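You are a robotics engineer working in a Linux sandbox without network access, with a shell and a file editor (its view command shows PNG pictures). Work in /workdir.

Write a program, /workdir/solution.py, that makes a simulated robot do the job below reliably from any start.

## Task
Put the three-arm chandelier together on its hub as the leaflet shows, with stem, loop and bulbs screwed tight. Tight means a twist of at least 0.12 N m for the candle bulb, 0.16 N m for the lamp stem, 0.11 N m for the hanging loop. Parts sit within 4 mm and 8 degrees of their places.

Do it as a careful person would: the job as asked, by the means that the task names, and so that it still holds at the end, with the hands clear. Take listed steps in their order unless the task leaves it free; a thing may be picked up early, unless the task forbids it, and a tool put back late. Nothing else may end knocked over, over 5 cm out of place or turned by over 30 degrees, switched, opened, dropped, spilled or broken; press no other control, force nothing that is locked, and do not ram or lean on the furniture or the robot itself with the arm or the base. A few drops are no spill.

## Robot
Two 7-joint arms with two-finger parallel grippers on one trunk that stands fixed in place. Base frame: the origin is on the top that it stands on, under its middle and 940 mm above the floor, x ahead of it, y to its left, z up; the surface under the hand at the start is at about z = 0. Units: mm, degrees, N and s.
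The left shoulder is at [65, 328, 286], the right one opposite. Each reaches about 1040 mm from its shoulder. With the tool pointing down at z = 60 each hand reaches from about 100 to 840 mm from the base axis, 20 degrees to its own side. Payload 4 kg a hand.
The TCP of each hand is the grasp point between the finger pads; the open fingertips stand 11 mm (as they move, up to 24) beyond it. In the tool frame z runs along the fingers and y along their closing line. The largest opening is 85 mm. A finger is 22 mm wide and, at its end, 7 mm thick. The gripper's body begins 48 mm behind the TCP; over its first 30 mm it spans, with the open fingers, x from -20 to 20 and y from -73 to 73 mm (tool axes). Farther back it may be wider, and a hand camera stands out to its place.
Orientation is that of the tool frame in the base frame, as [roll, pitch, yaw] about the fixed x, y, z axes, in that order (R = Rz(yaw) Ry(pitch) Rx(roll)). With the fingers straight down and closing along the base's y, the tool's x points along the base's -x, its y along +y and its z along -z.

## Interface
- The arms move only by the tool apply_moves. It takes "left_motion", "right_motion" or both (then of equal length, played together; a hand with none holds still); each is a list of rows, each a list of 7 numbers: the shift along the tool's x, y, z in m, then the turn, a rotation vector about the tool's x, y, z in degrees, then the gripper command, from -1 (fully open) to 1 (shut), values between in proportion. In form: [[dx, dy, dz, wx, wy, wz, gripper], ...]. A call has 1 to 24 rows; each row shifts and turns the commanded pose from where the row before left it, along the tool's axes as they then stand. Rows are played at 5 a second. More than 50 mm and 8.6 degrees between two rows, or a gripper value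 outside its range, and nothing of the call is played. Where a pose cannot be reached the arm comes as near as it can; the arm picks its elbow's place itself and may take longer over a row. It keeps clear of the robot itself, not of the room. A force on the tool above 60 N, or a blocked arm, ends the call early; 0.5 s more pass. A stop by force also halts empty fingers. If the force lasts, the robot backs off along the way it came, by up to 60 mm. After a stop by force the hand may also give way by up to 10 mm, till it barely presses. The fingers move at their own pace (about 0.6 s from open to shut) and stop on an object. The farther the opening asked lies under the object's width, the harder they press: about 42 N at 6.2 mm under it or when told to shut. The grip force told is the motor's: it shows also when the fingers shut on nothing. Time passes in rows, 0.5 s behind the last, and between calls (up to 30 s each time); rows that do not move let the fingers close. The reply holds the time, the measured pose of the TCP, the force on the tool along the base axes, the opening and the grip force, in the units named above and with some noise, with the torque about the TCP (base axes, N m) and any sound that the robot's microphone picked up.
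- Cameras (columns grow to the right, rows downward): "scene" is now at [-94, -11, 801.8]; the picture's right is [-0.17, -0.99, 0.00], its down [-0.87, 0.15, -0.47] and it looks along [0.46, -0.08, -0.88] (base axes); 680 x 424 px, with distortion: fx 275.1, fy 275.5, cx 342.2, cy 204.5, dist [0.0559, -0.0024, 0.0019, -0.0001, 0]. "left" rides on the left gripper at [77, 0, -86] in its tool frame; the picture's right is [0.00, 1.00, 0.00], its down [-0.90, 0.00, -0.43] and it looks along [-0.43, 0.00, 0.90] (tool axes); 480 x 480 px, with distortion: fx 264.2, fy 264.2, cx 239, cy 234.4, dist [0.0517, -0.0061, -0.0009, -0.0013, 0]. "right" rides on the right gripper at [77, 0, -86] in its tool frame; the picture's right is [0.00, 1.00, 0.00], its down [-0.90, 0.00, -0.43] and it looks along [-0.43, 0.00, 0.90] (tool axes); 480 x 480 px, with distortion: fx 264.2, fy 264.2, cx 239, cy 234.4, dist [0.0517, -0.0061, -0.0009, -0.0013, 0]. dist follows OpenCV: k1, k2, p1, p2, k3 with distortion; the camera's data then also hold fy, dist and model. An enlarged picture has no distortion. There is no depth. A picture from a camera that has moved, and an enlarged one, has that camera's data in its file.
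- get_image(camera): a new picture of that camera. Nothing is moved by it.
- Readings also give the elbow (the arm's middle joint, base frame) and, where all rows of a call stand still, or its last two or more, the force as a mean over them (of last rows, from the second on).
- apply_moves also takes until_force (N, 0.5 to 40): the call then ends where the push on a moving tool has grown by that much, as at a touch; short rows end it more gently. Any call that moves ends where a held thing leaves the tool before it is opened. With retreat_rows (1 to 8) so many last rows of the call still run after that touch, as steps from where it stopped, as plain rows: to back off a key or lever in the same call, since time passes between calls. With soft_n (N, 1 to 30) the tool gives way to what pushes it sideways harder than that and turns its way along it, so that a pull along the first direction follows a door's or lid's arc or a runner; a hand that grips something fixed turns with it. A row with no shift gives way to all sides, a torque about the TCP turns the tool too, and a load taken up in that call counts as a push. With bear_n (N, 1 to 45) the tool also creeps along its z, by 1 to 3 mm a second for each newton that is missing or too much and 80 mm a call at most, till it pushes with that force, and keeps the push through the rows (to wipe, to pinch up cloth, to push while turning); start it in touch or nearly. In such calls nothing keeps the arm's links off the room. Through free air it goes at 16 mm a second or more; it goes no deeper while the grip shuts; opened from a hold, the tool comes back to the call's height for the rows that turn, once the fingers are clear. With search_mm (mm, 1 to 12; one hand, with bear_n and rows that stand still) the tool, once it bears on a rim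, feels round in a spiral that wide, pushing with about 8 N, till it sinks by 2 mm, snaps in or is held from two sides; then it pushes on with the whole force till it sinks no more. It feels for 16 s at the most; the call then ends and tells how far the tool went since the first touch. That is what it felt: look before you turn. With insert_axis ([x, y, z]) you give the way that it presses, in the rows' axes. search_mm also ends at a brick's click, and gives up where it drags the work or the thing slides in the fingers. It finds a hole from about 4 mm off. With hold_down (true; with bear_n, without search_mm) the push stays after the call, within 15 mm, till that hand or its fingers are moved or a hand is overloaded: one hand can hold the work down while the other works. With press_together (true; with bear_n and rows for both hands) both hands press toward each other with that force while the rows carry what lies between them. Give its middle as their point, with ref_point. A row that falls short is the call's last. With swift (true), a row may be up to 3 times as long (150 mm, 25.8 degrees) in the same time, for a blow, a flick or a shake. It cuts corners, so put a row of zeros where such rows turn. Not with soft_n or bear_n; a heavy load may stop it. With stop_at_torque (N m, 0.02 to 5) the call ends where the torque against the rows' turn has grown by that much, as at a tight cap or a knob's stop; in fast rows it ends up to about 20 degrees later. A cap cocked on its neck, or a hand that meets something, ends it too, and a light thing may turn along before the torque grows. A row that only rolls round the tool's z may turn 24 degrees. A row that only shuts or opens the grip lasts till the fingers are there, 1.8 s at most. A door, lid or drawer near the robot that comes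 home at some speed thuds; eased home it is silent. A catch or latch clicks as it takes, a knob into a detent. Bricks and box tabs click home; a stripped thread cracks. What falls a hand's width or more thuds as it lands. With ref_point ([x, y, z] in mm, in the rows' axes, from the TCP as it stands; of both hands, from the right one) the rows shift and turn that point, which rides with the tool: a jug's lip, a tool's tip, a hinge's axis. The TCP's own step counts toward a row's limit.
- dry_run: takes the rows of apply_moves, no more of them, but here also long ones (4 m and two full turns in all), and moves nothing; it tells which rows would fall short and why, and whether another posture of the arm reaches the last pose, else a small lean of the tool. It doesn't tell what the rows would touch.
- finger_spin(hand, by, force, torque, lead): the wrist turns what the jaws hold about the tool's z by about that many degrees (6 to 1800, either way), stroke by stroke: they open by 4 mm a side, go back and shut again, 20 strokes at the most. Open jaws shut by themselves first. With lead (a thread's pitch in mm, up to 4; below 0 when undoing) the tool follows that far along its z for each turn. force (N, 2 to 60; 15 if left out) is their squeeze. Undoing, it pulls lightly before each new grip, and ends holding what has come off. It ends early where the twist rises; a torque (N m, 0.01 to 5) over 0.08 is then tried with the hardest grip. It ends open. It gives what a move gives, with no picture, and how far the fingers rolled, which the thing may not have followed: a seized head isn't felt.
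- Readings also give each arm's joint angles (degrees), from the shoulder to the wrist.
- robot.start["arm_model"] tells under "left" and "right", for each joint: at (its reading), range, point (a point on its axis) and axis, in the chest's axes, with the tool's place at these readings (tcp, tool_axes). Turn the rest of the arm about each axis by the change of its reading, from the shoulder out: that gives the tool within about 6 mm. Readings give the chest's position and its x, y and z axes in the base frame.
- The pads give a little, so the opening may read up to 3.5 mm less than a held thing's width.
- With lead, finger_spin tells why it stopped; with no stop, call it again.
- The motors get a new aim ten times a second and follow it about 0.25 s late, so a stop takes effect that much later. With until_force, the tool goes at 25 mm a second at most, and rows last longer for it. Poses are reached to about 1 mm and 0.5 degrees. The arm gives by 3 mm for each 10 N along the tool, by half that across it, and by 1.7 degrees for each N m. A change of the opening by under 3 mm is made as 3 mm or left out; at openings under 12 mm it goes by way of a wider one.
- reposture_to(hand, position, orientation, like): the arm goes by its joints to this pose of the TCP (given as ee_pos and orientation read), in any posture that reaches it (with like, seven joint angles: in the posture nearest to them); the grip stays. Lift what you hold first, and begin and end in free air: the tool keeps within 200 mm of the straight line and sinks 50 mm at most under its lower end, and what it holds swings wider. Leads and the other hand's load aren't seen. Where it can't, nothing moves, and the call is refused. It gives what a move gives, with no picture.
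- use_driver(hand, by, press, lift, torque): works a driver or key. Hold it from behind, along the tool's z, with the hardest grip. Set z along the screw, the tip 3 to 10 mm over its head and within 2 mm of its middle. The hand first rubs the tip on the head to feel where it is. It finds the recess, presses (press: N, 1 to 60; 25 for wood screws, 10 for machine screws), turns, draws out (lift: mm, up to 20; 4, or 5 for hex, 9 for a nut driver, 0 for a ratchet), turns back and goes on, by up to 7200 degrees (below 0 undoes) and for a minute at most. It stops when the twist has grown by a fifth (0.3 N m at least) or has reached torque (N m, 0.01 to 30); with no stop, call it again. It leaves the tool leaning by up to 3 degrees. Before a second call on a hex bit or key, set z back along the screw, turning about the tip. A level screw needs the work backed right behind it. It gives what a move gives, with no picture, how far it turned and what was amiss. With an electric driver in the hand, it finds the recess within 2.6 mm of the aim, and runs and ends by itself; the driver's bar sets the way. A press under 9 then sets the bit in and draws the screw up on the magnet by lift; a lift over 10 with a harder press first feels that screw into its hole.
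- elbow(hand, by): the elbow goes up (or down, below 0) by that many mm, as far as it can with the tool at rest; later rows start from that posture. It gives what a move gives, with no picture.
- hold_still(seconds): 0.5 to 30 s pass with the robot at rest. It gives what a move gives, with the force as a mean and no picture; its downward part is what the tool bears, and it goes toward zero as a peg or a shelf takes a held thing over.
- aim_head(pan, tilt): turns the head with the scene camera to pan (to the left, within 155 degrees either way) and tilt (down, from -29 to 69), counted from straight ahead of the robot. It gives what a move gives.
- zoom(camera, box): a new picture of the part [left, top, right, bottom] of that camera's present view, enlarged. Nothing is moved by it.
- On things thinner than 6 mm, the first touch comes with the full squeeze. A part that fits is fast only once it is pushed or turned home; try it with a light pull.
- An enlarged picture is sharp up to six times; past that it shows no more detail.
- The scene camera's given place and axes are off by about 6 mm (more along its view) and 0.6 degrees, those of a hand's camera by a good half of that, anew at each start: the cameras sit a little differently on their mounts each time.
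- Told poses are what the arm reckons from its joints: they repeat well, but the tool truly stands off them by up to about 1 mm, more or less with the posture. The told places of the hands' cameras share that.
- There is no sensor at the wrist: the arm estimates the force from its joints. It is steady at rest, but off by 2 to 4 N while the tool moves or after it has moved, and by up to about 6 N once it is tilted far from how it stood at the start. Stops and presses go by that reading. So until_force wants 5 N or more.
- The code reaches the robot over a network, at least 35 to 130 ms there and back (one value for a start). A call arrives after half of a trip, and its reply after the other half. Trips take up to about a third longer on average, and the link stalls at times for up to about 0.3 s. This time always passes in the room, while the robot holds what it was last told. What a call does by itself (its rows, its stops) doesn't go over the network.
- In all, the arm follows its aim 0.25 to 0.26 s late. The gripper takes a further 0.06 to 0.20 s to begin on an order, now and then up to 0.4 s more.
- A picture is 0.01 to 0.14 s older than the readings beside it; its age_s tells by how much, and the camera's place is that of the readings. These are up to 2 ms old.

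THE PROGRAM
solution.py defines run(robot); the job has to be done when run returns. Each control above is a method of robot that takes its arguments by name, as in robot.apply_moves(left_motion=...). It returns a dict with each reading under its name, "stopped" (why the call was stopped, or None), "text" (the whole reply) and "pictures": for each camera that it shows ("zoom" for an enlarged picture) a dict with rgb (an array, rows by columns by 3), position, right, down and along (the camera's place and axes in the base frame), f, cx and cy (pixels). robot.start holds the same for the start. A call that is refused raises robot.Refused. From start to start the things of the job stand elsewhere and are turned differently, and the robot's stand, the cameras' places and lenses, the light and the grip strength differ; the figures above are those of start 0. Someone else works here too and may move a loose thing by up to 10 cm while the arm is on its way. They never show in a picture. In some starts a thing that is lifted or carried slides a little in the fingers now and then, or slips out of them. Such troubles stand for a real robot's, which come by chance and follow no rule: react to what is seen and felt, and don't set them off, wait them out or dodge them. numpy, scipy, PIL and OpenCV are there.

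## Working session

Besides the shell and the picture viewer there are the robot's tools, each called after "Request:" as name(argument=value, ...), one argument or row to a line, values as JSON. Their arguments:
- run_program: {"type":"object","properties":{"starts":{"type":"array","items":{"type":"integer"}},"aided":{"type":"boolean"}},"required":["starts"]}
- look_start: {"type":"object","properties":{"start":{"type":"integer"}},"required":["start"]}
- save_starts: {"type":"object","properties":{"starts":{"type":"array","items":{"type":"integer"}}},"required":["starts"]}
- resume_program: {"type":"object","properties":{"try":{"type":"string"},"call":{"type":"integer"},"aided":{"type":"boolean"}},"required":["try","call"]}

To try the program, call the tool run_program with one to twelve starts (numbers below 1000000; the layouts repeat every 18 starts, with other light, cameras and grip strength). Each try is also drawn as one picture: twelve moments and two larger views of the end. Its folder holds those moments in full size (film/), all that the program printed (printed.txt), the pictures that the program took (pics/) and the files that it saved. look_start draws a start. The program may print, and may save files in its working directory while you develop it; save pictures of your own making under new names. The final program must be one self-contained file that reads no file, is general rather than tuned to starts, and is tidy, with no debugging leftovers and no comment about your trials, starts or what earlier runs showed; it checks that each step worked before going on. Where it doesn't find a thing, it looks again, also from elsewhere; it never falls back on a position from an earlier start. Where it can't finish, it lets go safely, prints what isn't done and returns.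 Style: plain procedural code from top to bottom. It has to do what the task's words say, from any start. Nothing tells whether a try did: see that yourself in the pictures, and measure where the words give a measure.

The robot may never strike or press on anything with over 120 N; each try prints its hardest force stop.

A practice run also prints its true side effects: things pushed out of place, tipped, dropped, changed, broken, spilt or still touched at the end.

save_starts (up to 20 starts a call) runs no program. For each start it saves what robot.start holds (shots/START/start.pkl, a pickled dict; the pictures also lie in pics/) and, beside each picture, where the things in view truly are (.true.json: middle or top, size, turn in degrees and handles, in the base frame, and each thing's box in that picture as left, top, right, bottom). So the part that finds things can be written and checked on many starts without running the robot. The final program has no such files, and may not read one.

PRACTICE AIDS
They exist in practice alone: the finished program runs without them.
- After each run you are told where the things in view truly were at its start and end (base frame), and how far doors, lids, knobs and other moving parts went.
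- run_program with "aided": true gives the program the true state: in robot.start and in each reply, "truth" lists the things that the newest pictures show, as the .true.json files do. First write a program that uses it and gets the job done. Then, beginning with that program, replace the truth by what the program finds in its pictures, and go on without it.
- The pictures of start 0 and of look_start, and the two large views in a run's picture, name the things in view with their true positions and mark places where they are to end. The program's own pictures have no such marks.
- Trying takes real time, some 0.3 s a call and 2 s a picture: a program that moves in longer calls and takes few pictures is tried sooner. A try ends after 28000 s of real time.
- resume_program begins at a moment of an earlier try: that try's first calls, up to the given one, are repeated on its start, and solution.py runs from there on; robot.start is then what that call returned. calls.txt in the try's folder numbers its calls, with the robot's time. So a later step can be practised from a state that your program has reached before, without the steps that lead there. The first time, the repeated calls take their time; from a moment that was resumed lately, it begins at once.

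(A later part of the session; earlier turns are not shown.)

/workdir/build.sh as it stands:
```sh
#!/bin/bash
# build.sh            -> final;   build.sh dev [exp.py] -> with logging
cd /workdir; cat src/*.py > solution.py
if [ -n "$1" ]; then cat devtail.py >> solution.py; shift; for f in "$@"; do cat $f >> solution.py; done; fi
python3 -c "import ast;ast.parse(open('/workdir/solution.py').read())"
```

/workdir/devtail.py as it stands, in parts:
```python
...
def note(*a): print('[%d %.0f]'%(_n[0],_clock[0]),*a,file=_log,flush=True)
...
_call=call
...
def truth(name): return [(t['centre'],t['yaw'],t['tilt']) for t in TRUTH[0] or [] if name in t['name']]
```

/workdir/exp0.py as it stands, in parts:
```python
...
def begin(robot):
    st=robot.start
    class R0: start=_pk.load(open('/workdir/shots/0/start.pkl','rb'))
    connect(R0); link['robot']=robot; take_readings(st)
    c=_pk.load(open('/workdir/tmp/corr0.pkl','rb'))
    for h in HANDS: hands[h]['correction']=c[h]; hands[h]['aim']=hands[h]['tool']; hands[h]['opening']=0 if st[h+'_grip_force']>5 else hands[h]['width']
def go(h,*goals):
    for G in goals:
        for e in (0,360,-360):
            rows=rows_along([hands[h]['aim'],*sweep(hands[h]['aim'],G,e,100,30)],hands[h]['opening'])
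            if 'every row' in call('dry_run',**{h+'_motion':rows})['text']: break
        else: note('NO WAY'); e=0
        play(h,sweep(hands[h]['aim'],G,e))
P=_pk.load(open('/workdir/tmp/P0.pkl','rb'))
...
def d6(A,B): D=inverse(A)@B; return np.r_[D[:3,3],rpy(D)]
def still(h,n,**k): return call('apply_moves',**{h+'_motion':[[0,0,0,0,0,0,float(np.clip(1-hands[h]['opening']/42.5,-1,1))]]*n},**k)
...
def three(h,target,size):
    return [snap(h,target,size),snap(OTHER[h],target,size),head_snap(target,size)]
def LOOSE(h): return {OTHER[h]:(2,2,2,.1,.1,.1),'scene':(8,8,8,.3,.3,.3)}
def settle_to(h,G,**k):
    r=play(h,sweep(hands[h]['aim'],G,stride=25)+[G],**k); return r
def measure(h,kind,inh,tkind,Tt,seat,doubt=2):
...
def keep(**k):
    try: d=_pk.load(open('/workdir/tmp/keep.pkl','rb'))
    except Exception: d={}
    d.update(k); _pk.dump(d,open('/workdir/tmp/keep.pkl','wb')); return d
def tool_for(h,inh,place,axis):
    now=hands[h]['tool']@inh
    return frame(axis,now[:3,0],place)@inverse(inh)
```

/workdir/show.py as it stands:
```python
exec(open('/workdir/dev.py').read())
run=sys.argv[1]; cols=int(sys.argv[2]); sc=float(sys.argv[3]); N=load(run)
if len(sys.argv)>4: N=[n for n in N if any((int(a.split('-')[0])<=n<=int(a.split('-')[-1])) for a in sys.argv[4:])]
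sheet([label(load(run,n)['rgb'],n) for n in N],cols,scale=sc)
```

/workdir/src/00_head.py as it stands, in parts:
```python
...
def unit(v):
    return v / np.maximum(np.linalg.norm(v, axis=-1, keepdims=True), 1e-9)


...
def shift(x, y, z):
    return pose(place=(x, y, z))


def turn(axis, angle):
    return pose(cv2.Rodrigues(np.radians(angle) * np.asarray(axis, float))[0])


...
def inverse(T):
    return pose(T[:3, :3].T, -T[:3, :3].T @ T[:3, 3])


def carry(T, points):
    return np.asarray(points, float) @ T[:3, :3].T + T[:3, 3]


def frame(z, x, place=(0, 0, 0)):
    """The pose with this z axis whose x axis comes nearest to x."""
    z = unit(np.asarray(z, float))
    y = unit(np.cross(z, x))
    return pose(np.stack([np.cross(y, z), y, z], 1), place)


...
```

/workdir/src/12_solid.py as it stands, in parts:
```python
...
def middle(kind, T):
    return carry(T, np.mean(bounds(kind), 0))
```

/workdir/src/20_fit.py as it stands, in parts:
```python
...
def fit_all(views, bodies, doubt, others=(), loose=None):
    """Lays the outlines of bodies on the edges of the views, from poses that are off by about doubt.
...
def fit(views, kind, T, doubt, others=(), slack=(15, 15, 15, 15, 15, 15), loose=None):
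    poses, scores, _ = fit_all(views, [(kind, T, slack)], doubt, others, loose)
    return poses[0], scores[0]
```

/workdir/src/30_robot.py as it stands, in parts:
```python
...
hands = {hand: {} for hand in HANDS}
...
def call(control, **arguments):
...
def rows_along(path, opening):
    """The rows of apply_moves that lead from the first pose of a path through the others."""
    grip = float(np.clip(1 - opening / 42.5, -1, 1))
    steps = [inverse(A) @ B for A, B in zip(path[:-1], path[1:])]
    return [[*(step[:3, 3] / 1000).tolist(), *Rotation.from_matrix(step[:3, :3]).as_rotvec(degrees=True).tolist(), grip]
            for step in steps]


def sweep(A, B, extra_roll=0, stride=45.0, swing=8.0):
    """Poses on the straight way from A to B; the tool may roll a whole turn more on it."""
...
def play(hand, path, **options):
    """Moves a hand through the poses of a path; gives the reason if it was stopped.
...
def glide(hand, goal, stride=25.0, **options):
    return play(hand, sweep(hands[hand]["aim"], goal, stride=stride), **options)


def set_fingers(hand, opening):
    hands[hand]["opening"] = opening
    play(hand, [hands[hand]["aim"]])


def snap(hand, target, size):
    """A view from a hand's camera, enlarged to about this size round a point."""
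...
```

```bash
cd /workdir && cut -c1-230 runs/012_start0/log.txt; python3 show.py 012_start0 6 0.4
```

```text
[2 64]    . apply_moves l {'left_motion': 4} [298.1 291.4 264.4] F [ 0.3 -1.4  1.1] M [ 0.32 -0.06  0.1 ] w 84.8 g 0.2 j7 152.5  
[4 69]    . apply_moves l {'left_motion': 23} [390.3 299.4 249.6] F [-1.  -1.  -1.1] M [ 0.06 -0.18  0.08] w 84.8 g 0.0 j7 -65.7  
[6 70]    . apply_moves r {'right_motion': 2} [334.7   0.6 245.5] F [ 0.7  0.1 -0.4] M [-0.02  0.09  0.04] w 24.0 g 0.1 j7 -42.3  
[8 73]    . apply_moves r {'right_motion': 11} [ 310.1 -197.3  221.8] F [ 1.1  0.6 -0.2] M [-0.22  0.26  0.03] w 66.0 g 0.0 j7 -114.1  
[9 75]    . apply_moves r {'right_motion': 6} [ 310.6 -197.3   76.6] F [0.4 0.9 0.2] M [-0.26 -0.11  0.23] w 66.0 g 0.1 j7 -83.5  
[10 77]    . apply_moves r {'right_motion': 2, 'until_force': 10} [ 310.2 -197.5   31.6] F [ 1.7  0.4 -0.2] M [-0.16  0.13  0.13] w 65.6 g 0.1 j7 -73.5  
[11 79]    . apply_moves r {'right_motion': 1} [ 310.1 -197.5   31.8] F [ 1.6  0.4 -0.2] M [-0.15  0.11  0.13] w 52.0 g 41.8 j7 -73.5  
[12 81]    . apply_moves r {'right_motion': 8} [ 309.9 -197.8  220.9] F [ 1.8  0.5 -0.7] M [-0.2   0.24 -0.02] w 52.0 g 41.8 j7 -113.7  
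[14 84]    . apply_moves r {'right_motion': 12} [240.3   5.5 188.2] F [ 0.6  0.1 -1. ] M [-0.12 -0.08  0.11] w 52.0 g 41.8 j7 -51.2  
[15 85]    . apply_moves r {'right_motion': 1} [240.5   5.8 189. ] F [ 0.5  0.3 -1.4] M [-0.17 -0.1   0.07] w 52.0 g 41.8 j7 -51.3  
[18 85] M cup [0.72 0.8 ] rel [ 0.66 -2.23 24.84] inh [-1.31 -0.03 23.5 ] [ 0.43 -0.05] target [240.31   3.66 140.68] [-1.24 -0.08]
[19 87]    . apply_moves r {'right_motion': 2} [241.3   3.3 172.7] F [ 0.9  0.9 -0.6] M [-0.2   0.12  0.19] w 52.0 g 41.8 j7 -52.8  
[22 87] M cup [0.71 0.73] rel [-0.43  0.39  8.09] inh [-1.24 -0.05 23.62] [ 0.44 -0.16] target [240.61   3.84 140.96] [-1.26 -0.02]
[23 91]    . apply_moves r {'right_motion': 16, 'until_force': 6} [242.7   4.1 111.3] F [-0.5 -0.5  1.2] M [0.01 0.04 0.15] w 52.0 g 42.0 j7 -47.7  
[23 91] E rel [95.55 -0.39  7.67]
[27 92]    . apply_moves r {'right_motion': 1} [242.6   3.8 110. ] F [ 0.  -0.5 -0.1] M [0.   0.05 0.15] w 65.6 g 0.1 j7 -47.6  
[28 94]    . apply_moves r {'right_motion': 5} [243.3   4.  210.6] F [ 2.3  0.2 -0.5] M [-0.23  0.24 -0.05] w 65.6 g 0.0 j7 -54.3  
[31 94] [([163.0, -206.0, 12.0], 111.0, 15), ([242.0, 5.0, 96.0], -2.0, 2), ([389.0, -137.0, 12.0], 137.0, 15)] [([286.0, 3.0, 100.0], 179.0, 2), ([343.0, 225.0, 23.0], 49.0, 80), ([601.0, 117.0, 10.0], 123.0, 96)] [([421.0, 309.0
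[33 97]    . apply_moves r {'right_motion': 12} [ 274.7 -131.4  233.5] F [1.4 1.7 0.6] M [-0.46  0.24  0.2 ] w 41.6 g 0.1 j7 -129.0  
[34 99]    . apply_moves r {'right_motion': 6} [ 273.9 -131.8   88.2] F [0.9 0.2 0.1] M [-0.1   0.3   0.25] w 41.6 g 0.0 j7 -101.5  
[35 101]    . apply_moves r {'right_motion': 2, 'until_force': 10} [ 273.6 -131.5   43.3] F [0.9 1.7 0.1] M [-0.4   0.19  0.27] w 41.6 g 0.1 j7 -92.1  
[36 102]    . apply_moves r {'right_motion': 1} [ 273.6 -131.7   43.2] F [0.9 1.5 0.2] M [-0.38  0.2   0.26] w 26.8 g 42.2 j7 -92.0  
[37 104]    . apply_moves r {'right_motion': 8} [ 274.2 -132.   234.3] F [ 1.   0.6 -0.6] M [-0.19  0.12 -0.13] w 26.8 g 42.5 j7 -129.0  
[39 108]    . apply_moves r {'right_motion': 12} [240.1   4.3 209.3] F [ 0.7 -0.4 -0.3] M [-0.05 -0.09  0.1 ] w 26.8 g 41.7 j7 -51.4  
[40 108]    . apply_moves r {'right_motion': 1} [240.2   4.2 209.4] F [ 0.9 -0.5 -0.2] M [-0.01 -0.05  0.12] w 26.8 g 42.1 j7 -51.0  
[43 108] M sleeve [0.82 0.41] rel [-0.48 -0.49 25.84] inh [-0.15 -0.01 43.2 ] [-0.1  -0.06] target [240.36   3.64 140.35] [-1.78  0.03]
[44 110]    . apply_moves r {'right_motion': 2} [238.1   3.6 190.9] F [1.  0.2 0.9] M [-0.03  0.07  0.15] w 26.8 g 41.9 j7 -52.1  
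[47 110] M sleeve [0.8  0.35] rel [-0.05 -0.12  8.7 ] inh [ 0.41  0.15 43.28] [-0.01 -0.01] target [239.96   3.52 138.95] [-1.96 -0.14]
[48 114]    . apply_moves r {'right_motion': 16, 'until_force': 6} [239.4   4.6 134.1] F [-1.2  0.4  2.8] M [-0.19  0.06  0.17] w 26.8 g 41.6 j7 -47.1 stopped in row 16 (right hand): the force on the tool changed by as much as was
[48 114] E rel [96.71 -0.95 12.89]
[52 115]    . apply_moves r {'right_motion': 1} [240.    3.7 134.1] F [-0.1  0.6  0.4] M [-0.25 -0.01  0.17] w 42.4 g 0.1 j7 -47.7  
[53 117]    . apply_moves r {'right_motion': 5} [238.8   4.  234. ] F [ 1.4  1.6 -0.9] M [-0.3   0.18  0.07] w 42.4 g 0.1 j7 -54.7  
[56 117] [([171.0, -390.0, 23.0], -168.0, 0), ([241.0, 5.0, 116.0], -123.0, 2), ([557.0, -233.0, 13.0], -92.0, 90)] [([286.0, 4.0, 100.0], 178.0, 2), ([343.0, 225.0, 23.0], 49.0, 80), ([601.0, 117.0, 10.0], 123.0, 96)] [([421.0, 3
```

View /workdir/tmp/m.png

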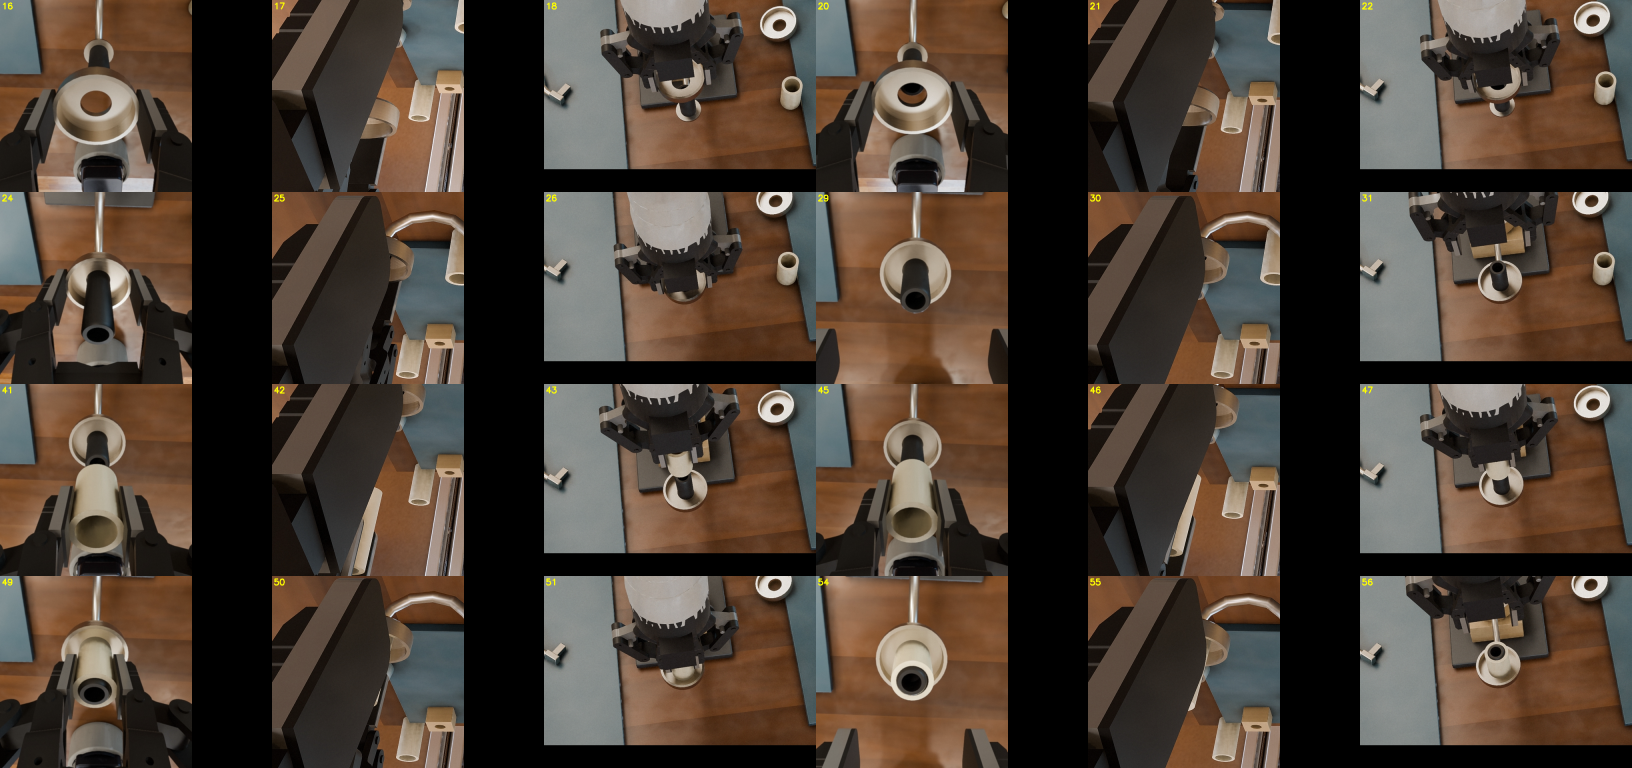

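```bash
cd /workdir && tail -3 runs/012_start0/calls.txt && cat >> exp0.py <<'EOF'
def watch(h):
    s=1 if h=='left' else -1
    return frame(unit(np.array([0,-s*1.,-1])),s*Y,(380,s*260,290))
def pick_pass(kind,T,zg,ztcp,op,R,op2,flip=1,depth=60):
    g,r='right','left'
    c=carry(T,(0,0,zg)); G=frame(-Z,T[:3,2]*flip,(c[0],c[1],ztcp))
    hands[g]['opening']=op
    go(g,shift(0,0,200)@G); glide(g,shift(0,0,80)@G); still(g,1)
    T2,s=fit([snap(g,middle(kind,T),140)],kind,T,2,slack=(.3,5,5,10,1,1) if kind!='loop' else (5,.3,5,1,10,1)); note('E moved',d6(T,T2),s); T=T2
    c=carry(T,(0,0,zg)); G=frame(-Z,T[:3,2]*flip,(c[0],c[1],ztcp))
    glide(g,shift(0,0,25)@G);glide(g,G,until_force=10); set_fingers(g,0)
    inh=inverse(hands[g]['tool'])@T
    glide(g,shift(0,0,230)@G)
    W=frame((0,1,-1),np.array((0,1,1))*flip,(400,200,220))
    hands[r]['opening']=op2
    if R is None:
        Pp=W@inh; RR=frame(-Pp[:3,2],-X,carry(Pp,(0,0,depth)))
    else:
        RR=W@inh@R
        if RR[2,0]<0 and abs(RR[2,0])>.4 or RR[0,0]>.5: R=R@turn(Z,180); RR=W@inh@R
    go(r,RR@shift(0,0,-100))
    go(g,shift(0,0,50)@W,W); still(g,1)
    T=hands[g]['tool']@inh
    T2,s=fit([snap(r,middle(kind,T),140),snap(g,middle(kind,T),140)],kind,T,2,slack=(3,3,3,4,4,4),loose={g:(1.5,1.5,1.5,.1,.1,.1)}); note('E at handover',d6(T,T2),s); T=T2
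    RR=frame(-T[:3,2],-X,carry(T,(0,0,depth))) if R is None else T@R
    glide(r,RR@shift(0,0,-60)); glide(r,RR,until_force=8); still(r,1)
    three(r,middle(kind,T),200)
    set_fingers(r,0); still(g,1); inh=inverse(hands[r]['tool'])@T
    set_fingers(g,op); glide(g,hands[g]['aim']@shift(0,0,-90)); go(g,watch(g))
    return inh
EOF
cat > exp1.py <<'EOF'
def run(robot):
    begin(robot); h='left'; A=keep()['A']
    inh=pick_pass('bulb',P['bulb'],46,37,48,None,48,flip=-1,depth=58)
    S=carry(A,(96,0,61)); S[2]=140.5
    SL=shift(240.5,4.2,93.3)@turn(Y,-1.5)
    go(h,frame(-Z,X,(330,150,290)),frame(-Z,X,S+Z*(58+25))); still(h,1)
    inh,SL=measure(h,'bulb',inh,'sleeve',SL,(0,0,48.5),3)
    settle_to(h,tool_for(h,inh,carry(SL,(0,0,48.5+6)),SL[:3,2]))
    inh,SL=measure(h,'bulb',inh,'sleeve',SL,(0,0,48.5),1)
    r=glide(h,tool_for(h,inh,carry(SL,(0,0,48.5-20)),SL[:3,2]),stride=2,until_force=6)
    rel=carry(inverse(SL),(hands[h]['tool']@inh)[:3,3])-(0,0,48.5); note('E rel',rel)
    three(h,S,130)
    keep(SL=SL,inh=inh)
EOF
./build.sh dev exp0.py exp1.py
```

```text
130 116.6 s zoom
131 116.7 s zoom
132 116.7 s zoom
```

Request:
resume_program(
  try="012_start0",
  call=132,
  aided=true,
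)

```text
start 0: the program ran to its end; ended at 162 s after 46 calls; force stops 0; side effects: pl bulb is still touched; picture: runs/013_start0/film.png
truly, at the start (base frame, mm): lamp arm middle [188.0, 143.0, 14.0], turned 137.0 degrees; drip cup middle [163.0, -206.0, 12.0], turned 111.0 degrees; candle sleeve middle [171.0, -390.0, 23.0], turned -168.0 degrees; lamp arm middle [343.0, 225.0, 23.0], turned 49.0 degrees; drip cup middle [310.0, -196.0, 15.0], turned -92.0 degrees; candle sleeve middle [274.0, -131.0, 23.0], turned 148.0 degrees; lamp arm middle [601.0, 117.0, 10.0], turned 123.0 degrees; drip cup middle [389.0, -137.0, 12.0], turned 137.0 degrees; candle sleeve middle [557.0, -233.0, 13.0], turned -92.0 degrees; hub cover middle [421.0, 309.0, 17.0], turned -9.0 degrees; candle bulb middle [420.0, -244.0, 26.0], turned -120.0 degrees; candle bulb middle [297.0, -286.0, 26.0], turned 93.0 degrees; candle bulb middle [504.0, -347.0, 26.0], turned -72.0 degrees; lamp stem middle [497.0, -161.0, 25.0], turned 115.0 degrees; hanging loop middle [441.0, -306.0, 17.0], turned -101.0 degrees; lamp hub middle [357.0, 2.0, 73.0], turned -92.0 degrees
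truly, at the end (base frame, mm): lamp arm middle [286.0, 3.0, 99.0], turned 179.0 degrees; drip cup middle [163.0, -206.0, 12.0], turned 111.0 degrees; candle sleeve middle [171.0, -390.0, 23.0], turned -168.0 degrees; lamp arm middle [343.0, 225.0, 23.0], turned 49.0 degrees; drip cup middle [242.0, 4.0, 95.0], turned -7.0 degrees; candle sleeve middle [240.0, 4.0, 116.0], turned -130.0 degrees; lamp arm middle [601.0, 117.0, 10.0], turned 123.0 degrees; drip cup middle [389.0, -137.0, 12.0], turned 137.0 degrees; candle sleeve middle [557.0, -233.0, 13.0], turned -92.0 degrees; hub cover middle [421.0, 309.0, 17.0], turned -9.0 degrees; candle bulb middle [238.0, 4.0, 177.0], turned 26.0 degrees; candle bulb middle [297.0, -286.0, 26.0], turned 93.0 degrees; candle bulb middle [504.0, -347.0, 26.0], turned -72.0 degrees; lamp stem middle [497.0, -161.0, 25.0], turned 115.0 degrees; hanging loop middle [441.0, -306.0, 17.0], turned -101.0 degrees; lamp hub middle [357.0, 2.0, 73.0], turned -92.0 degrees
```

```bash
cd /workdir && cut -c1-230 runs/013_start0/log.txt; python3 show.py 013_start0 5 0.5
```

```text
[2 120]    . apply_moves r {'right_motion': 7} [ 416.2 -242.6  238. ] F [0.4 0.3 0.1] M [-0.17  0.05  0.07] w 48.0 g 0.1 j7 -29.3  
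[3 122]    . apply_moves r {'right_motion': 5} [ 417.1 -243.9  117. ] F [0.4 0.8 0.1] M [-0.11  0.03  0.15] w 48.0 g 0.0 j7 -16.3  
[4 122]    . apply_moves r {'right_motion': 1} [ 417.1 -243.8  117.4] F [0.3 0.9 0.1] M [-0.12  0.03  0.15] w 48.0 g 0.0 j7 -16.3  
[5 122] E moved [ 0.17  0.18  0.03  0.03 -0.13 -0.  ] 0.7580897642995847
[6 124]    . apply_moves r {'right_motion': 3} [ 417.2 -243.8   62.4] F [ 0.7  0.8 -1.4] M [-0.22  0.22  0.14] w 48.0 g 0.1 j7 -9.8  
[7 125]    . apply_moves r {'right_motion': 2, 'until_force': 10} [ 417.4 -243.    37.5] F [ 0.8 -0.2  0. ] M [-0.09  0.04  0.11] w 48.0 g 0.1 j7 -6.8  
[8 127]    . apply_moves r {'right_motion': 1} [ 417.4 -243.2   37.5] F [ 0.7 -0.1  0.5] M [-0.12  0.05  0.11] w 34.8 g 41.8 j7 -6.8  
[9 129]    . apply_moves r {'right_motion': 10} [ 416.8 -243.2  267.8] F [ 2.2  0.5 -1.1] M [-0.18  0.33  0.08] w 34.8 g 42.0 j7 -31.3  
[11 132]    . apply_moves l {'left_motion': 12} [400.9 286.7 292.7] F [-0.6 -2.1  0.3] M [0.16 0.05 0.15] w 48.8 g 0.1 j7 -137.0  
[13 135]    . apply_moves r {'right_motion': 10} [401.3 200.2 269.8] F [ 3.5  1.8 -1.7] M [-0.31  0.15  0.17] w 34.8 g 41.7 j7 -82.7  
[15 136]    . apply_moves r {'right_motion': 2} [400.9 199.4 219.8] F [ 3.3  2.2 -0.7] M [-0.49  0.22  0.24] w 34.8 g 41.9 j7 -73.2  
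[16 137]    . apply_moves r {'right_motion': 1} [400.9 199.6 219.5] F [ 3.2  2.  -0.6] M [-0.49  0.21  0.22] w 34.8 g 42.1 j7 -73.2  
[18 137] E at handover [-0.15  0.41  0.16  0.09 -0.62 -0.  ] 0.7668750347714698
[19 138]    . apply_moves l {'left_motion': 2} [401.3 258.8 262. ] F [-1.8 -1.7  2. ] M [ 0.35 -0.16  0.24] w 48.8 g 0.0 j7 -134.2  
[20 141]    . apply_moves l {'left_motion': 3, 'until_force': 8} [400.7 216.4 219.5] F [ 0.7 -2.2  1.1] M [0.48 0.15 0.14] w 48.8 g 0.1 j7 -131.4  
[21 142]    . apply_moves l {'left_motion': 1} [400.9 216.8 219.8] F [ 0.8 -2.   1. ] M [0.46 0.17 0.14] w 48.8 g 0.0 j7 -131.4  
[25 143]    . apply_moves l {'left_motion': 1} [400.9 216.7 220. ] F [ 1.1 -1.6  1.5] M [ 0.23  0.2  -0.24] w 34.8 g 41.6 j7 -131.4  
[26 144]    . apply_moves r {'right_motion': 1} [400.8 199.6 219.5] F [ 3.2  2.4 -1. ] M [-0.83  0.04  0.09] w 34.8 g 41.8 j7 -73.2  
[27 145]    . apply_moves r {'right_motion': 1} [400.8 199.6 219.5] F [ 3.1  1.9 -0.6] M [-0.48  0.17  0.18] w 48.0 g 0.0 j7 -73.2  
[28 146]    . apply_moves r {'right_motion': 4} [400.5 135.8 283. ] F [ 2.8  1.9 -0.3] M [-0.41  0.12  0.12] w 48.0 g 0.0 j7 -77.9  
[30 148]    . apply_moves r {'right_motion': 9} [ 380.1 -259.7  289.9] F [ 3.9  1.7 -0.8] M [-0.28  0.39  0.33] w 48.0 g 0.1 j7 -35.9  
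[32 154]    . apply_moves l {'left_motion': 24} [329.8 149.6 290.5] F [ 0.  -0.7  0.1] M [ 0.19 -0.08 -0.13] w 34.8 g 41.6 j7 -35.9  
[34 156]    . apply_moves l {'left_motion': 5} [241.1   4.3 223.1] F [ 0.3 -0.7  0.2] M [0.05 0.03 0.11] w 34.8 g 41.8 j7 -72.8  
[35 158]    . apply_moves l {'left_motion': 1} [239.6   3.3 223.1] F [ 0.2 -0.6 -0.1] M [0.12 0.06 0.15] w 34.8 g 41.7 j7 -73.0  
[38 158] M bulb [0.69 0.8 ] rel [ 0.74 -1.93 23.84] inh [-0.61  0.02 58.54] [0.33 0.09] target [238.93   5.29 140.72] [-1.63 -0.44]
[39 159]    . apply_moves l {'left_motion': 2} [236.8   4.6 204.8] F [-0.8 -0.3 -0.4] M [ 0.09 -0.21  0.17] w 34.8 g 41.7 j7 -77.2  
[42 159] M bulb [0.7 0.7] rel [-0.46 -0.3   5.67] inh [-0.69 -0.14 58.55] [0.22 0.08] target [238.87   5.51 140.61] [-1.64 -0.5 ]
[43 162]    . apply_moves l {'left_motion': 13, 'until_force': 6} [237.3   3.9 192. ] F [ 0.3 -0.5  1.7] M [0.04 0.05 0.19] w 34.8 g 41.5 j7 -78.2 stopped in row 9 (left hand): the force on the tool changed by as much as was asked
[43 162] E rel [-0.22 -1.12 -7.13]
```

View /workdir/tmp/m.png

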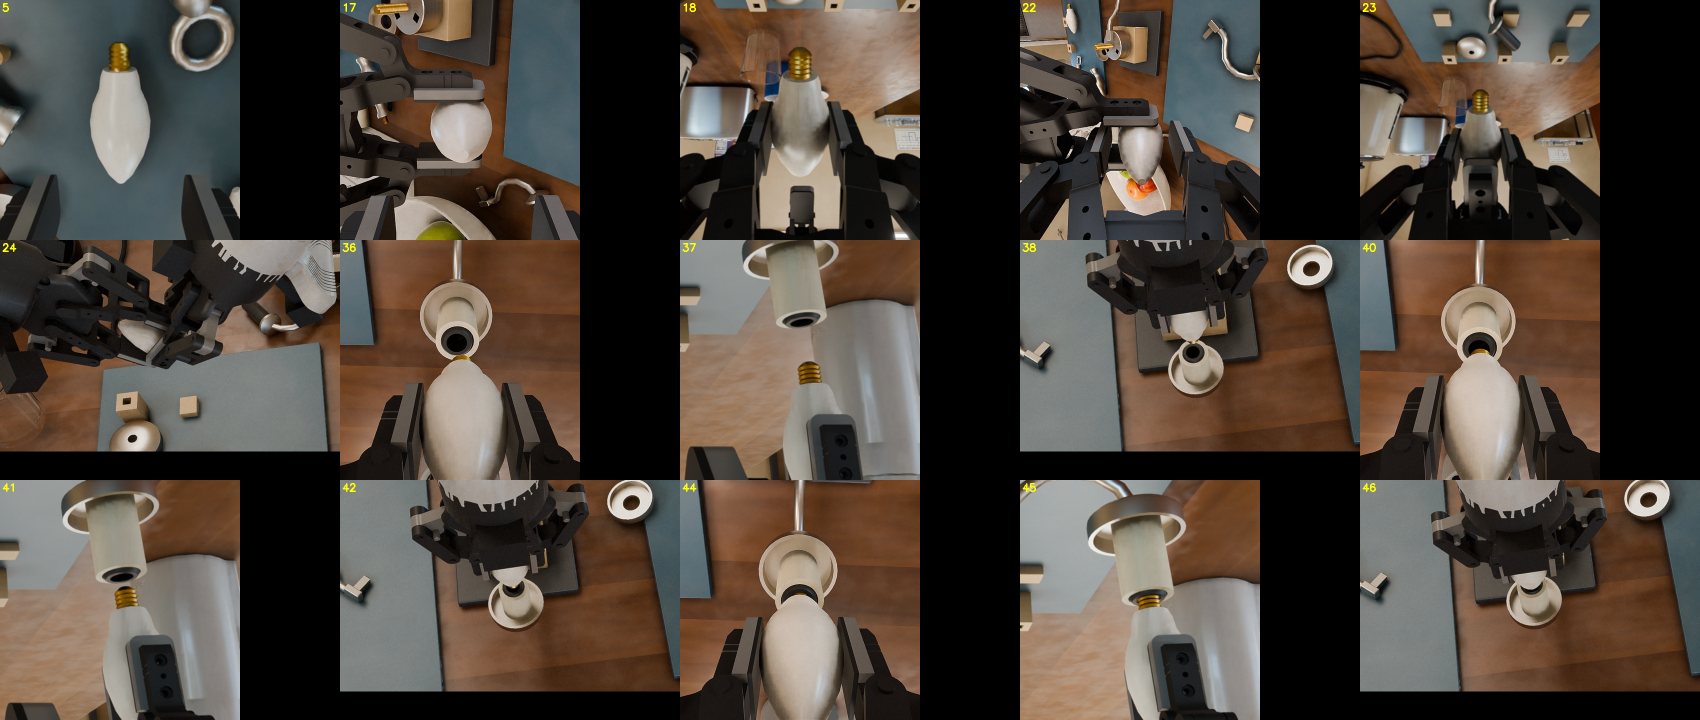

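```bash
cd /workdir && tail -1 runs/013_start0/calls.txt && cat > exp1.py <<'EOF'
def run(robot):
    begin(robot); h='left'; K=keep(); SL=K['SL']; inh=K['inh']
    T=hands[h]['tool']@inh
    for k in range(6):
        r=call('finger_spin',hand=h,by=240,force=15,torque=0.16,lead=2.5); note(r['text'][-900:] if k==0 else '', [a for a in r if not a.startswith(('left','right'))] if k==0 else '')
        V=three(h,T[:3,3]+Z*10,130)[:2]
        (T,SL),s,c=fit_all(V,[('bulb',T,(3,3,3,4,4,4)),('sleeve',SL,(2,2,2,1,1,1))],1.5,loose=LOOSE(h))
        note('E',s,carry(inverse(SL),T[:3,3])-(0,0,48.5),np.degrees(T[:2,2]),[t for t in truth('bulb') if t[0][2]>100])
EOF
./build.sh dev exp0.py exp1.py
```

```text
178 161.9 s zoom
```

Request:
resume_program(
  try="013_start0",
  call=178,
  aided=true,
)

```text
start 0: the program ran to its end; ended at 284 s after 24 calls; force stops 0; side effects: none; picture: runs/014_start0/film.png
truly, at the start (base frame, mm): lamp arm middle [188.0, 143.0, 14.0], turned 137.0 degrees; drip cup middle [163.0, -206.0, 12.0], turned 111.0 degrees; candle sleeve middle [171.0, -390.0, 23.0], turned -168.0 degrees; lamp arm middle [343.0, 225.0, 23.0], turned 49.0 degrees; drip cup middle [310.0, -196.0, 15.0], turned -92.0 degrees; candle sleeve middle [274.0, -131.0, 23.0], turned 148.0 degrees; lamp arm middle [601.0, 117.0, 10.0], turned 123.0 degrees; drip cup middle [389.0, -137.0, 12.0], turned 137.0 degrees; candle sleeve middle [557.0, -233.0, 13.0], turned -92.0 degrees; hub cover middle [421.0, 309.0, 17.0], turned -9.0 degrees; candle bulb middle [420.0, -244.0, 26.0], turned -120.0 degrees; candle bulb middle [297.0, -286.0, 26.0], turned 93.0 degrees; candle bulb middle [504.0, -347.0, 26.0], turned -72.0 degrees; lamp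 stem middle [497.0, -161.0, 25.0], turned 115.0 degrees; hanging loop middle [441.0, -306.0, 17.0], turned -101.0 degrees; lamp hub middle [357.0, 2.0, 73.0], turned -92.0 degrees
truly, at the end (base frame, mm): lamp arm middle [286.0, 6.0, 100.0], turned 177.0 degrees; drip cup middle [163.0, -206.0, 12.0], turned 111.0 degrees; candle sleeve middle [171.0, -390.0, 23.0], turned -168.0 degrees; lamp arm middle [343.0, 225.0, 23.0], turned 49.0 degrees; drip cup middle [241.0, 9.0, 95.0], turned -10.0 degrees; candle sleeve middle [240.0, 9.0, 116.0], turned -133.0 degrees; lamp arm middle [601.0, 117.0, 10.0], turned 123.0 degrees; drip cup middle [389.0, -137.0, 12.0], turned 137.0 degrees; candle sleeve middle [557.0, -233.0, 13.0], turned -92.0 degrees; hub cover middle [421.0, 309.0, 17.0], turned -9.0 degrees; candle bulb middle [239.0, 8.0, 170.0], turned 24.0 degrees; candle bulb middle [297.0, -286.0, 26.0], turned 93.0 degrees; candle bulb middle [504.0, -347.0, 26.0], turned -72.0 degrees; lamp stem middle [497.0, -161.0, 25.0], turned 115.0 degrees; hanging loop middle [441.0, -306.0, 17.0], turned -101.0 degrees; lamp hub middle [357.0, 2.0, 73.0], turned -93.0 degrees
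```

```bash
cd /workdir && cut -c1-700 runs/014_start0/log.txt; python3 show.py 014_start0 6 0.35
```

```text
[1 172]    . finger_spin l {'by': 240, 'force': 15, 'torque': 0.16, 'lead': 2.5} [237.9   5.4 190.1] F [-1.6 -0.2  0.2] M [ 0.07 -0.24 -0.11] w 50.8 g 0.0 j7 131.3  ['fingers rolled: 240.0', 'strokes: 2']
[1 172] clock: 172.2
left_ee_pos: [237.9, 5.4, 190.1]
left_orientation: [178.2, 0.6, 120.2]
left_force: [-1.6, -0.2, 0.2]
left_mean force: [-1.31, -0.37, -0.19]
left_torque: [0.07, -0.24, -0.11]
left_gripper_width: 50.8
left_grip_force: 0.0
left_joint angles: [12.7, 40.2, -79.3, 109.5, 44.8, 69.3, 131.3]
left_elbow: [323.0, 280.8, 611.0]
right_ee_pos: [380.4, -259.4, 290.0]
right_orientation: [-179.9, 45.1, -89.7]
right_force: [3.9, 1.6, -0.9]
right_mean force: [3.94, 1.46, -1.03]
right_torque: [-0.28, 0.39, 0.34]
right_gripper_width: 48.0
right_grip_force: 0.0
right_joint angles: [17.2, 18.2, 53.9, 113.9, -47.4, 91.7, -35.7]
right_elbow: [193.0, -296.9, 684.0]
chest position: [-0.2, 0.1, 285.8]
chest axes: [[1.0, 0.0, 0.0], [0.0, 1.0, 0.0], [0.0, 0.0, 1.0]]
head pan, tilt: [-9.5, 62.1]
fingers rolled: 240.0
strokes: 2 ['stopped', 'text', 'clock', 'chest position', 'chest axes', 'head pan, tilt', 'fingers rolled', 'strokes', 'truth', 'pictures']
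[4 172] E [0.7582037228789331, 0.7057600865161845] [-0.24  0.19 -8.61] [-1.62 -0.25] [([238.0, 5.0, 176.0], 146.0, 2)]
[5 203]    . finger_spin l {'by': 240, 'force': 15, 'torque': 0.16, 'lead': 2.5} [238.4   6.5 188.4] F [ 0.3 -1.7  1.3] M [ 0.08  0.01 -0.07] w 50.8 g 0.0 j7 35.4  ['fingers rolled: 240.0', 'strokes: 3']
[5 203]  
[8 203] E [0.7552615508521306, 0.7528326381290129] [ -0.02   0.23 -10.32] [-2.3  -0.25] [([239.0, 5.0, 174.0], -94.0, 2)]
[9 224]    . finger_spin l {'by': 240, 'force': 15, 'torque': 0.16, 'lead': 2.5} [237.    6.6 185.8] F [0.2 0.1 0. ] M [-0.22  0.05  0.07] w 50.8 g 0.1 j7 86.3  ['fingers rolled: 240.0', 'strokes: 3']
[9 224]  
[12 224] E [0.7124177865404506, 0.6842466331277545] [ -0.49   0.32 -11.97] [-1.64 -0.61] [([239.0, 6.0, 172.0], 25.0, 2)]
[13 245]    . finger_spin l {'by': 240, 'force': 15, 'torque': 0.16, 'lead': 2.5} [237.3   8.  183.4] F [ 1.  -1.   1.2] M [0.14 0.24 0.13] w 50.8 g 0.0 j7 133.9  ['fingers rolled: 240.0', 'strokes: 3']
[13 245]  
[16 245] E [0.7997703571120608, 0.5928239433699134] [ -0.48   2.44 -14.81] [-1.77  0.41] [([239.0, 8.0, 171.0], 145.0, 2)]
[17 271]    . finger_spin l {'by': 240, 'force': 15, 'torque': 0.16, 'lead': 2.5} [238.3   9.6 182. ] F [0.2 0.  0.1] M [-0.03  0.02  0.07] w 50.8 g 0.1 j7 32.4 the twist at the wrist rose to the torque asked for ['fingers rolled: 89.0', 'strokes: 3', 'stopped: the twist at the wrist rose to the torque asked for']
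[17 271]  
[20 271] E [0.8117689095987594, 0.7075460406164357] [  0.48   0.1  -16.3 ] [-2.19 -0.46] [([239.0, 7.0, 170.0], 30.0, 2)]
[21 283]    . finger_spin l {'by': 240, 'force': 15, 'torque': 0.16, 'lead': 2.5} [238.4  10.5 182. ] F [ 0.7 -1.  -0.3] M [ 0.09 -0.08  0.04] w 50.8 g 0.1 j7 35.9 the twist at the wrist rose to the torque asked for ['fingers rolled: 2.0', 'strokes: 2', 'stopped: the twist at the wrist rose to the torque asked for']
[21 283]  
[24 283] E [0.8280596312373234, 0.6968435010643804] [  0.56   0.15 -16.22] [-2.28 -0.41] [([239.0, 8.0, 170.0], 24.0, 2)]
```

View /workdir/tmp/m.png

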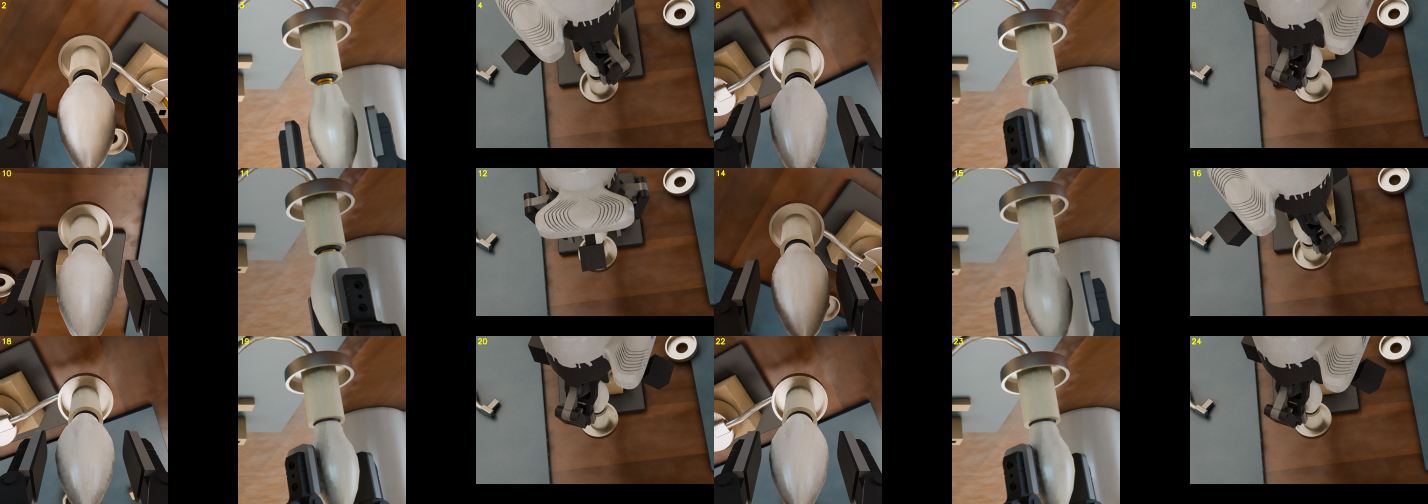

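```bash
cd /workdir && cat > exp1.py <<'EOF'
def run(robot):
    begin(robot); h='left'
    play(h,sweep(hands[h]['aim'],hands[h]['aim']@turn(Z,-170))); play(h,sweep(hands[h]['aim'],hands[h]['aim']@turn(Z,-100)))
    for k in range(3): play(h,[hands[h]['aim']@turn(Z,5)])
    set_fingers(h,0); a=0
    for st in [20]*4+[5]*36:
        a+=st; G=hands[h]['aim']@turn(Z,st)@shift(0,0,st/360*2.5*(a<110))
        r=_call('apply_moves',left_motion=rows_along([hands[h]['aim'],G,G],0)); hands[h]['aim']=G
        snap('right',hands[h]['tool'][:3,3],400)
        note('E',a,hands[h]['joints'][6],'Mz',hands[h]['torque'],hands[h]['force'],[t for t in truth('bulb') if t[0][2]>100],[t for t in truth('arm') if t[0][2]>80],[l for l in r['text'].split('\n') if not l.startswith(_STD)])
EOF
./build.sh dev exp0.py exp1.py
```

```text
(no output)
```

Request:
resume_program(
  try="014_start0",
  call=194,
  aided=true,
)

```text
start 0: the program ran to its end; ended at 301 s after 86 calls; force stops 0; side effects: pl jig was pushed out of place; pl bulb is still touched; picture: runs/015_start0/film.png
truly, at the start (base frame, mm): lamp arm middle [188.0, 143.0, 14.0], turned 137.0 degrees; drip cup middle [163.0, -206.0, 12.0], turned 111.0 degrees; candle sleeve middle [171.0, -390.0, 23.0], turned -168.0 degrees; lamp arm middle [343.0, 225.0, 23.0], turned 49.0 degrees; drip cup middle [310.0, -196.0, 15.0], turned -92.0 degrees; candle sleeve middle [274.0, -131.0, 23.0], turned 148.0 degrees; lamp arm middle [601.0, 117.0, 10.0], turned 123.0 degrees; drip cup middle [389.0, -137.0, 12.0], turned 137.0 degrees; candle sleeve middle [557.0, -233.0, 13.0], turned -92.0 degrees; hub cover middle [421.0, 309.0, 17.0], turned -9.0 degrees; candle bulb middle [420.0, -244.0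, 26.0], turned -120.0 degrees; candle bulb middle [297.0, -286.0, 26.0], turned 93.0 degrees; candle bulb middle [504.0, -347.0, 26.0], turned -72.0 degrees; lamp stem middle [497.0, -161.0, 25.0], turned 115.0 degrees; hanging loop middle [441.0, -306.0, 17.0], turned -101.0 degrees; lamp hub middle [357.0, 2.0, 73.0], turned -92.0 degrees
truly, at the end (base frame, mm): lamp arm middle [294.0, -32.0, 105.0], turned 149.0 degrees; drip cup middle [165.0, -210.0, 12.0], turned 104.0 degrees; candle sleeve middle [171.0, -397.0, 23.0], turned -167.0 degrees; lamp arm middle [343.0, 225.0, 23.0], turned 49.0 degrees; drip cup middle [256.0, -9.0, 104.0], turned -38.0 degrees; candle sleeve middle [256.0, -10.0, 124.0], turned -161.0 degrees; lamp arm middle [601.0, 117.0, 10.0], turned 123.0 degrees; drip cup middle [380.0, -179.0, 15.0], turned 167.0 degrees; candle sleeve middle [558.0, -234.0, 13.0], turned -92.0 degrees; hub cover middle [421.0, 309.0, 17.0], turned -9.0 degrees; candle bulb middle [257.0, -13.0, 179.0], turned -3.0 degrees; candle bulb middle [298.0, -291.0, 26.0], turned 93.0 degrees; candle bulb middle [504.0, -354.0, 26.0], turned -72.0 degrees; lamp stem middle [497.0, -167.0, 25.0], turned 116.0 degrees; hanging loop middle [441.0, -313.0, 17.0], turned -101.0 degrees; lamp hub middle [353.0, -67.0, 74.0], turned -124.0 degrees
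```

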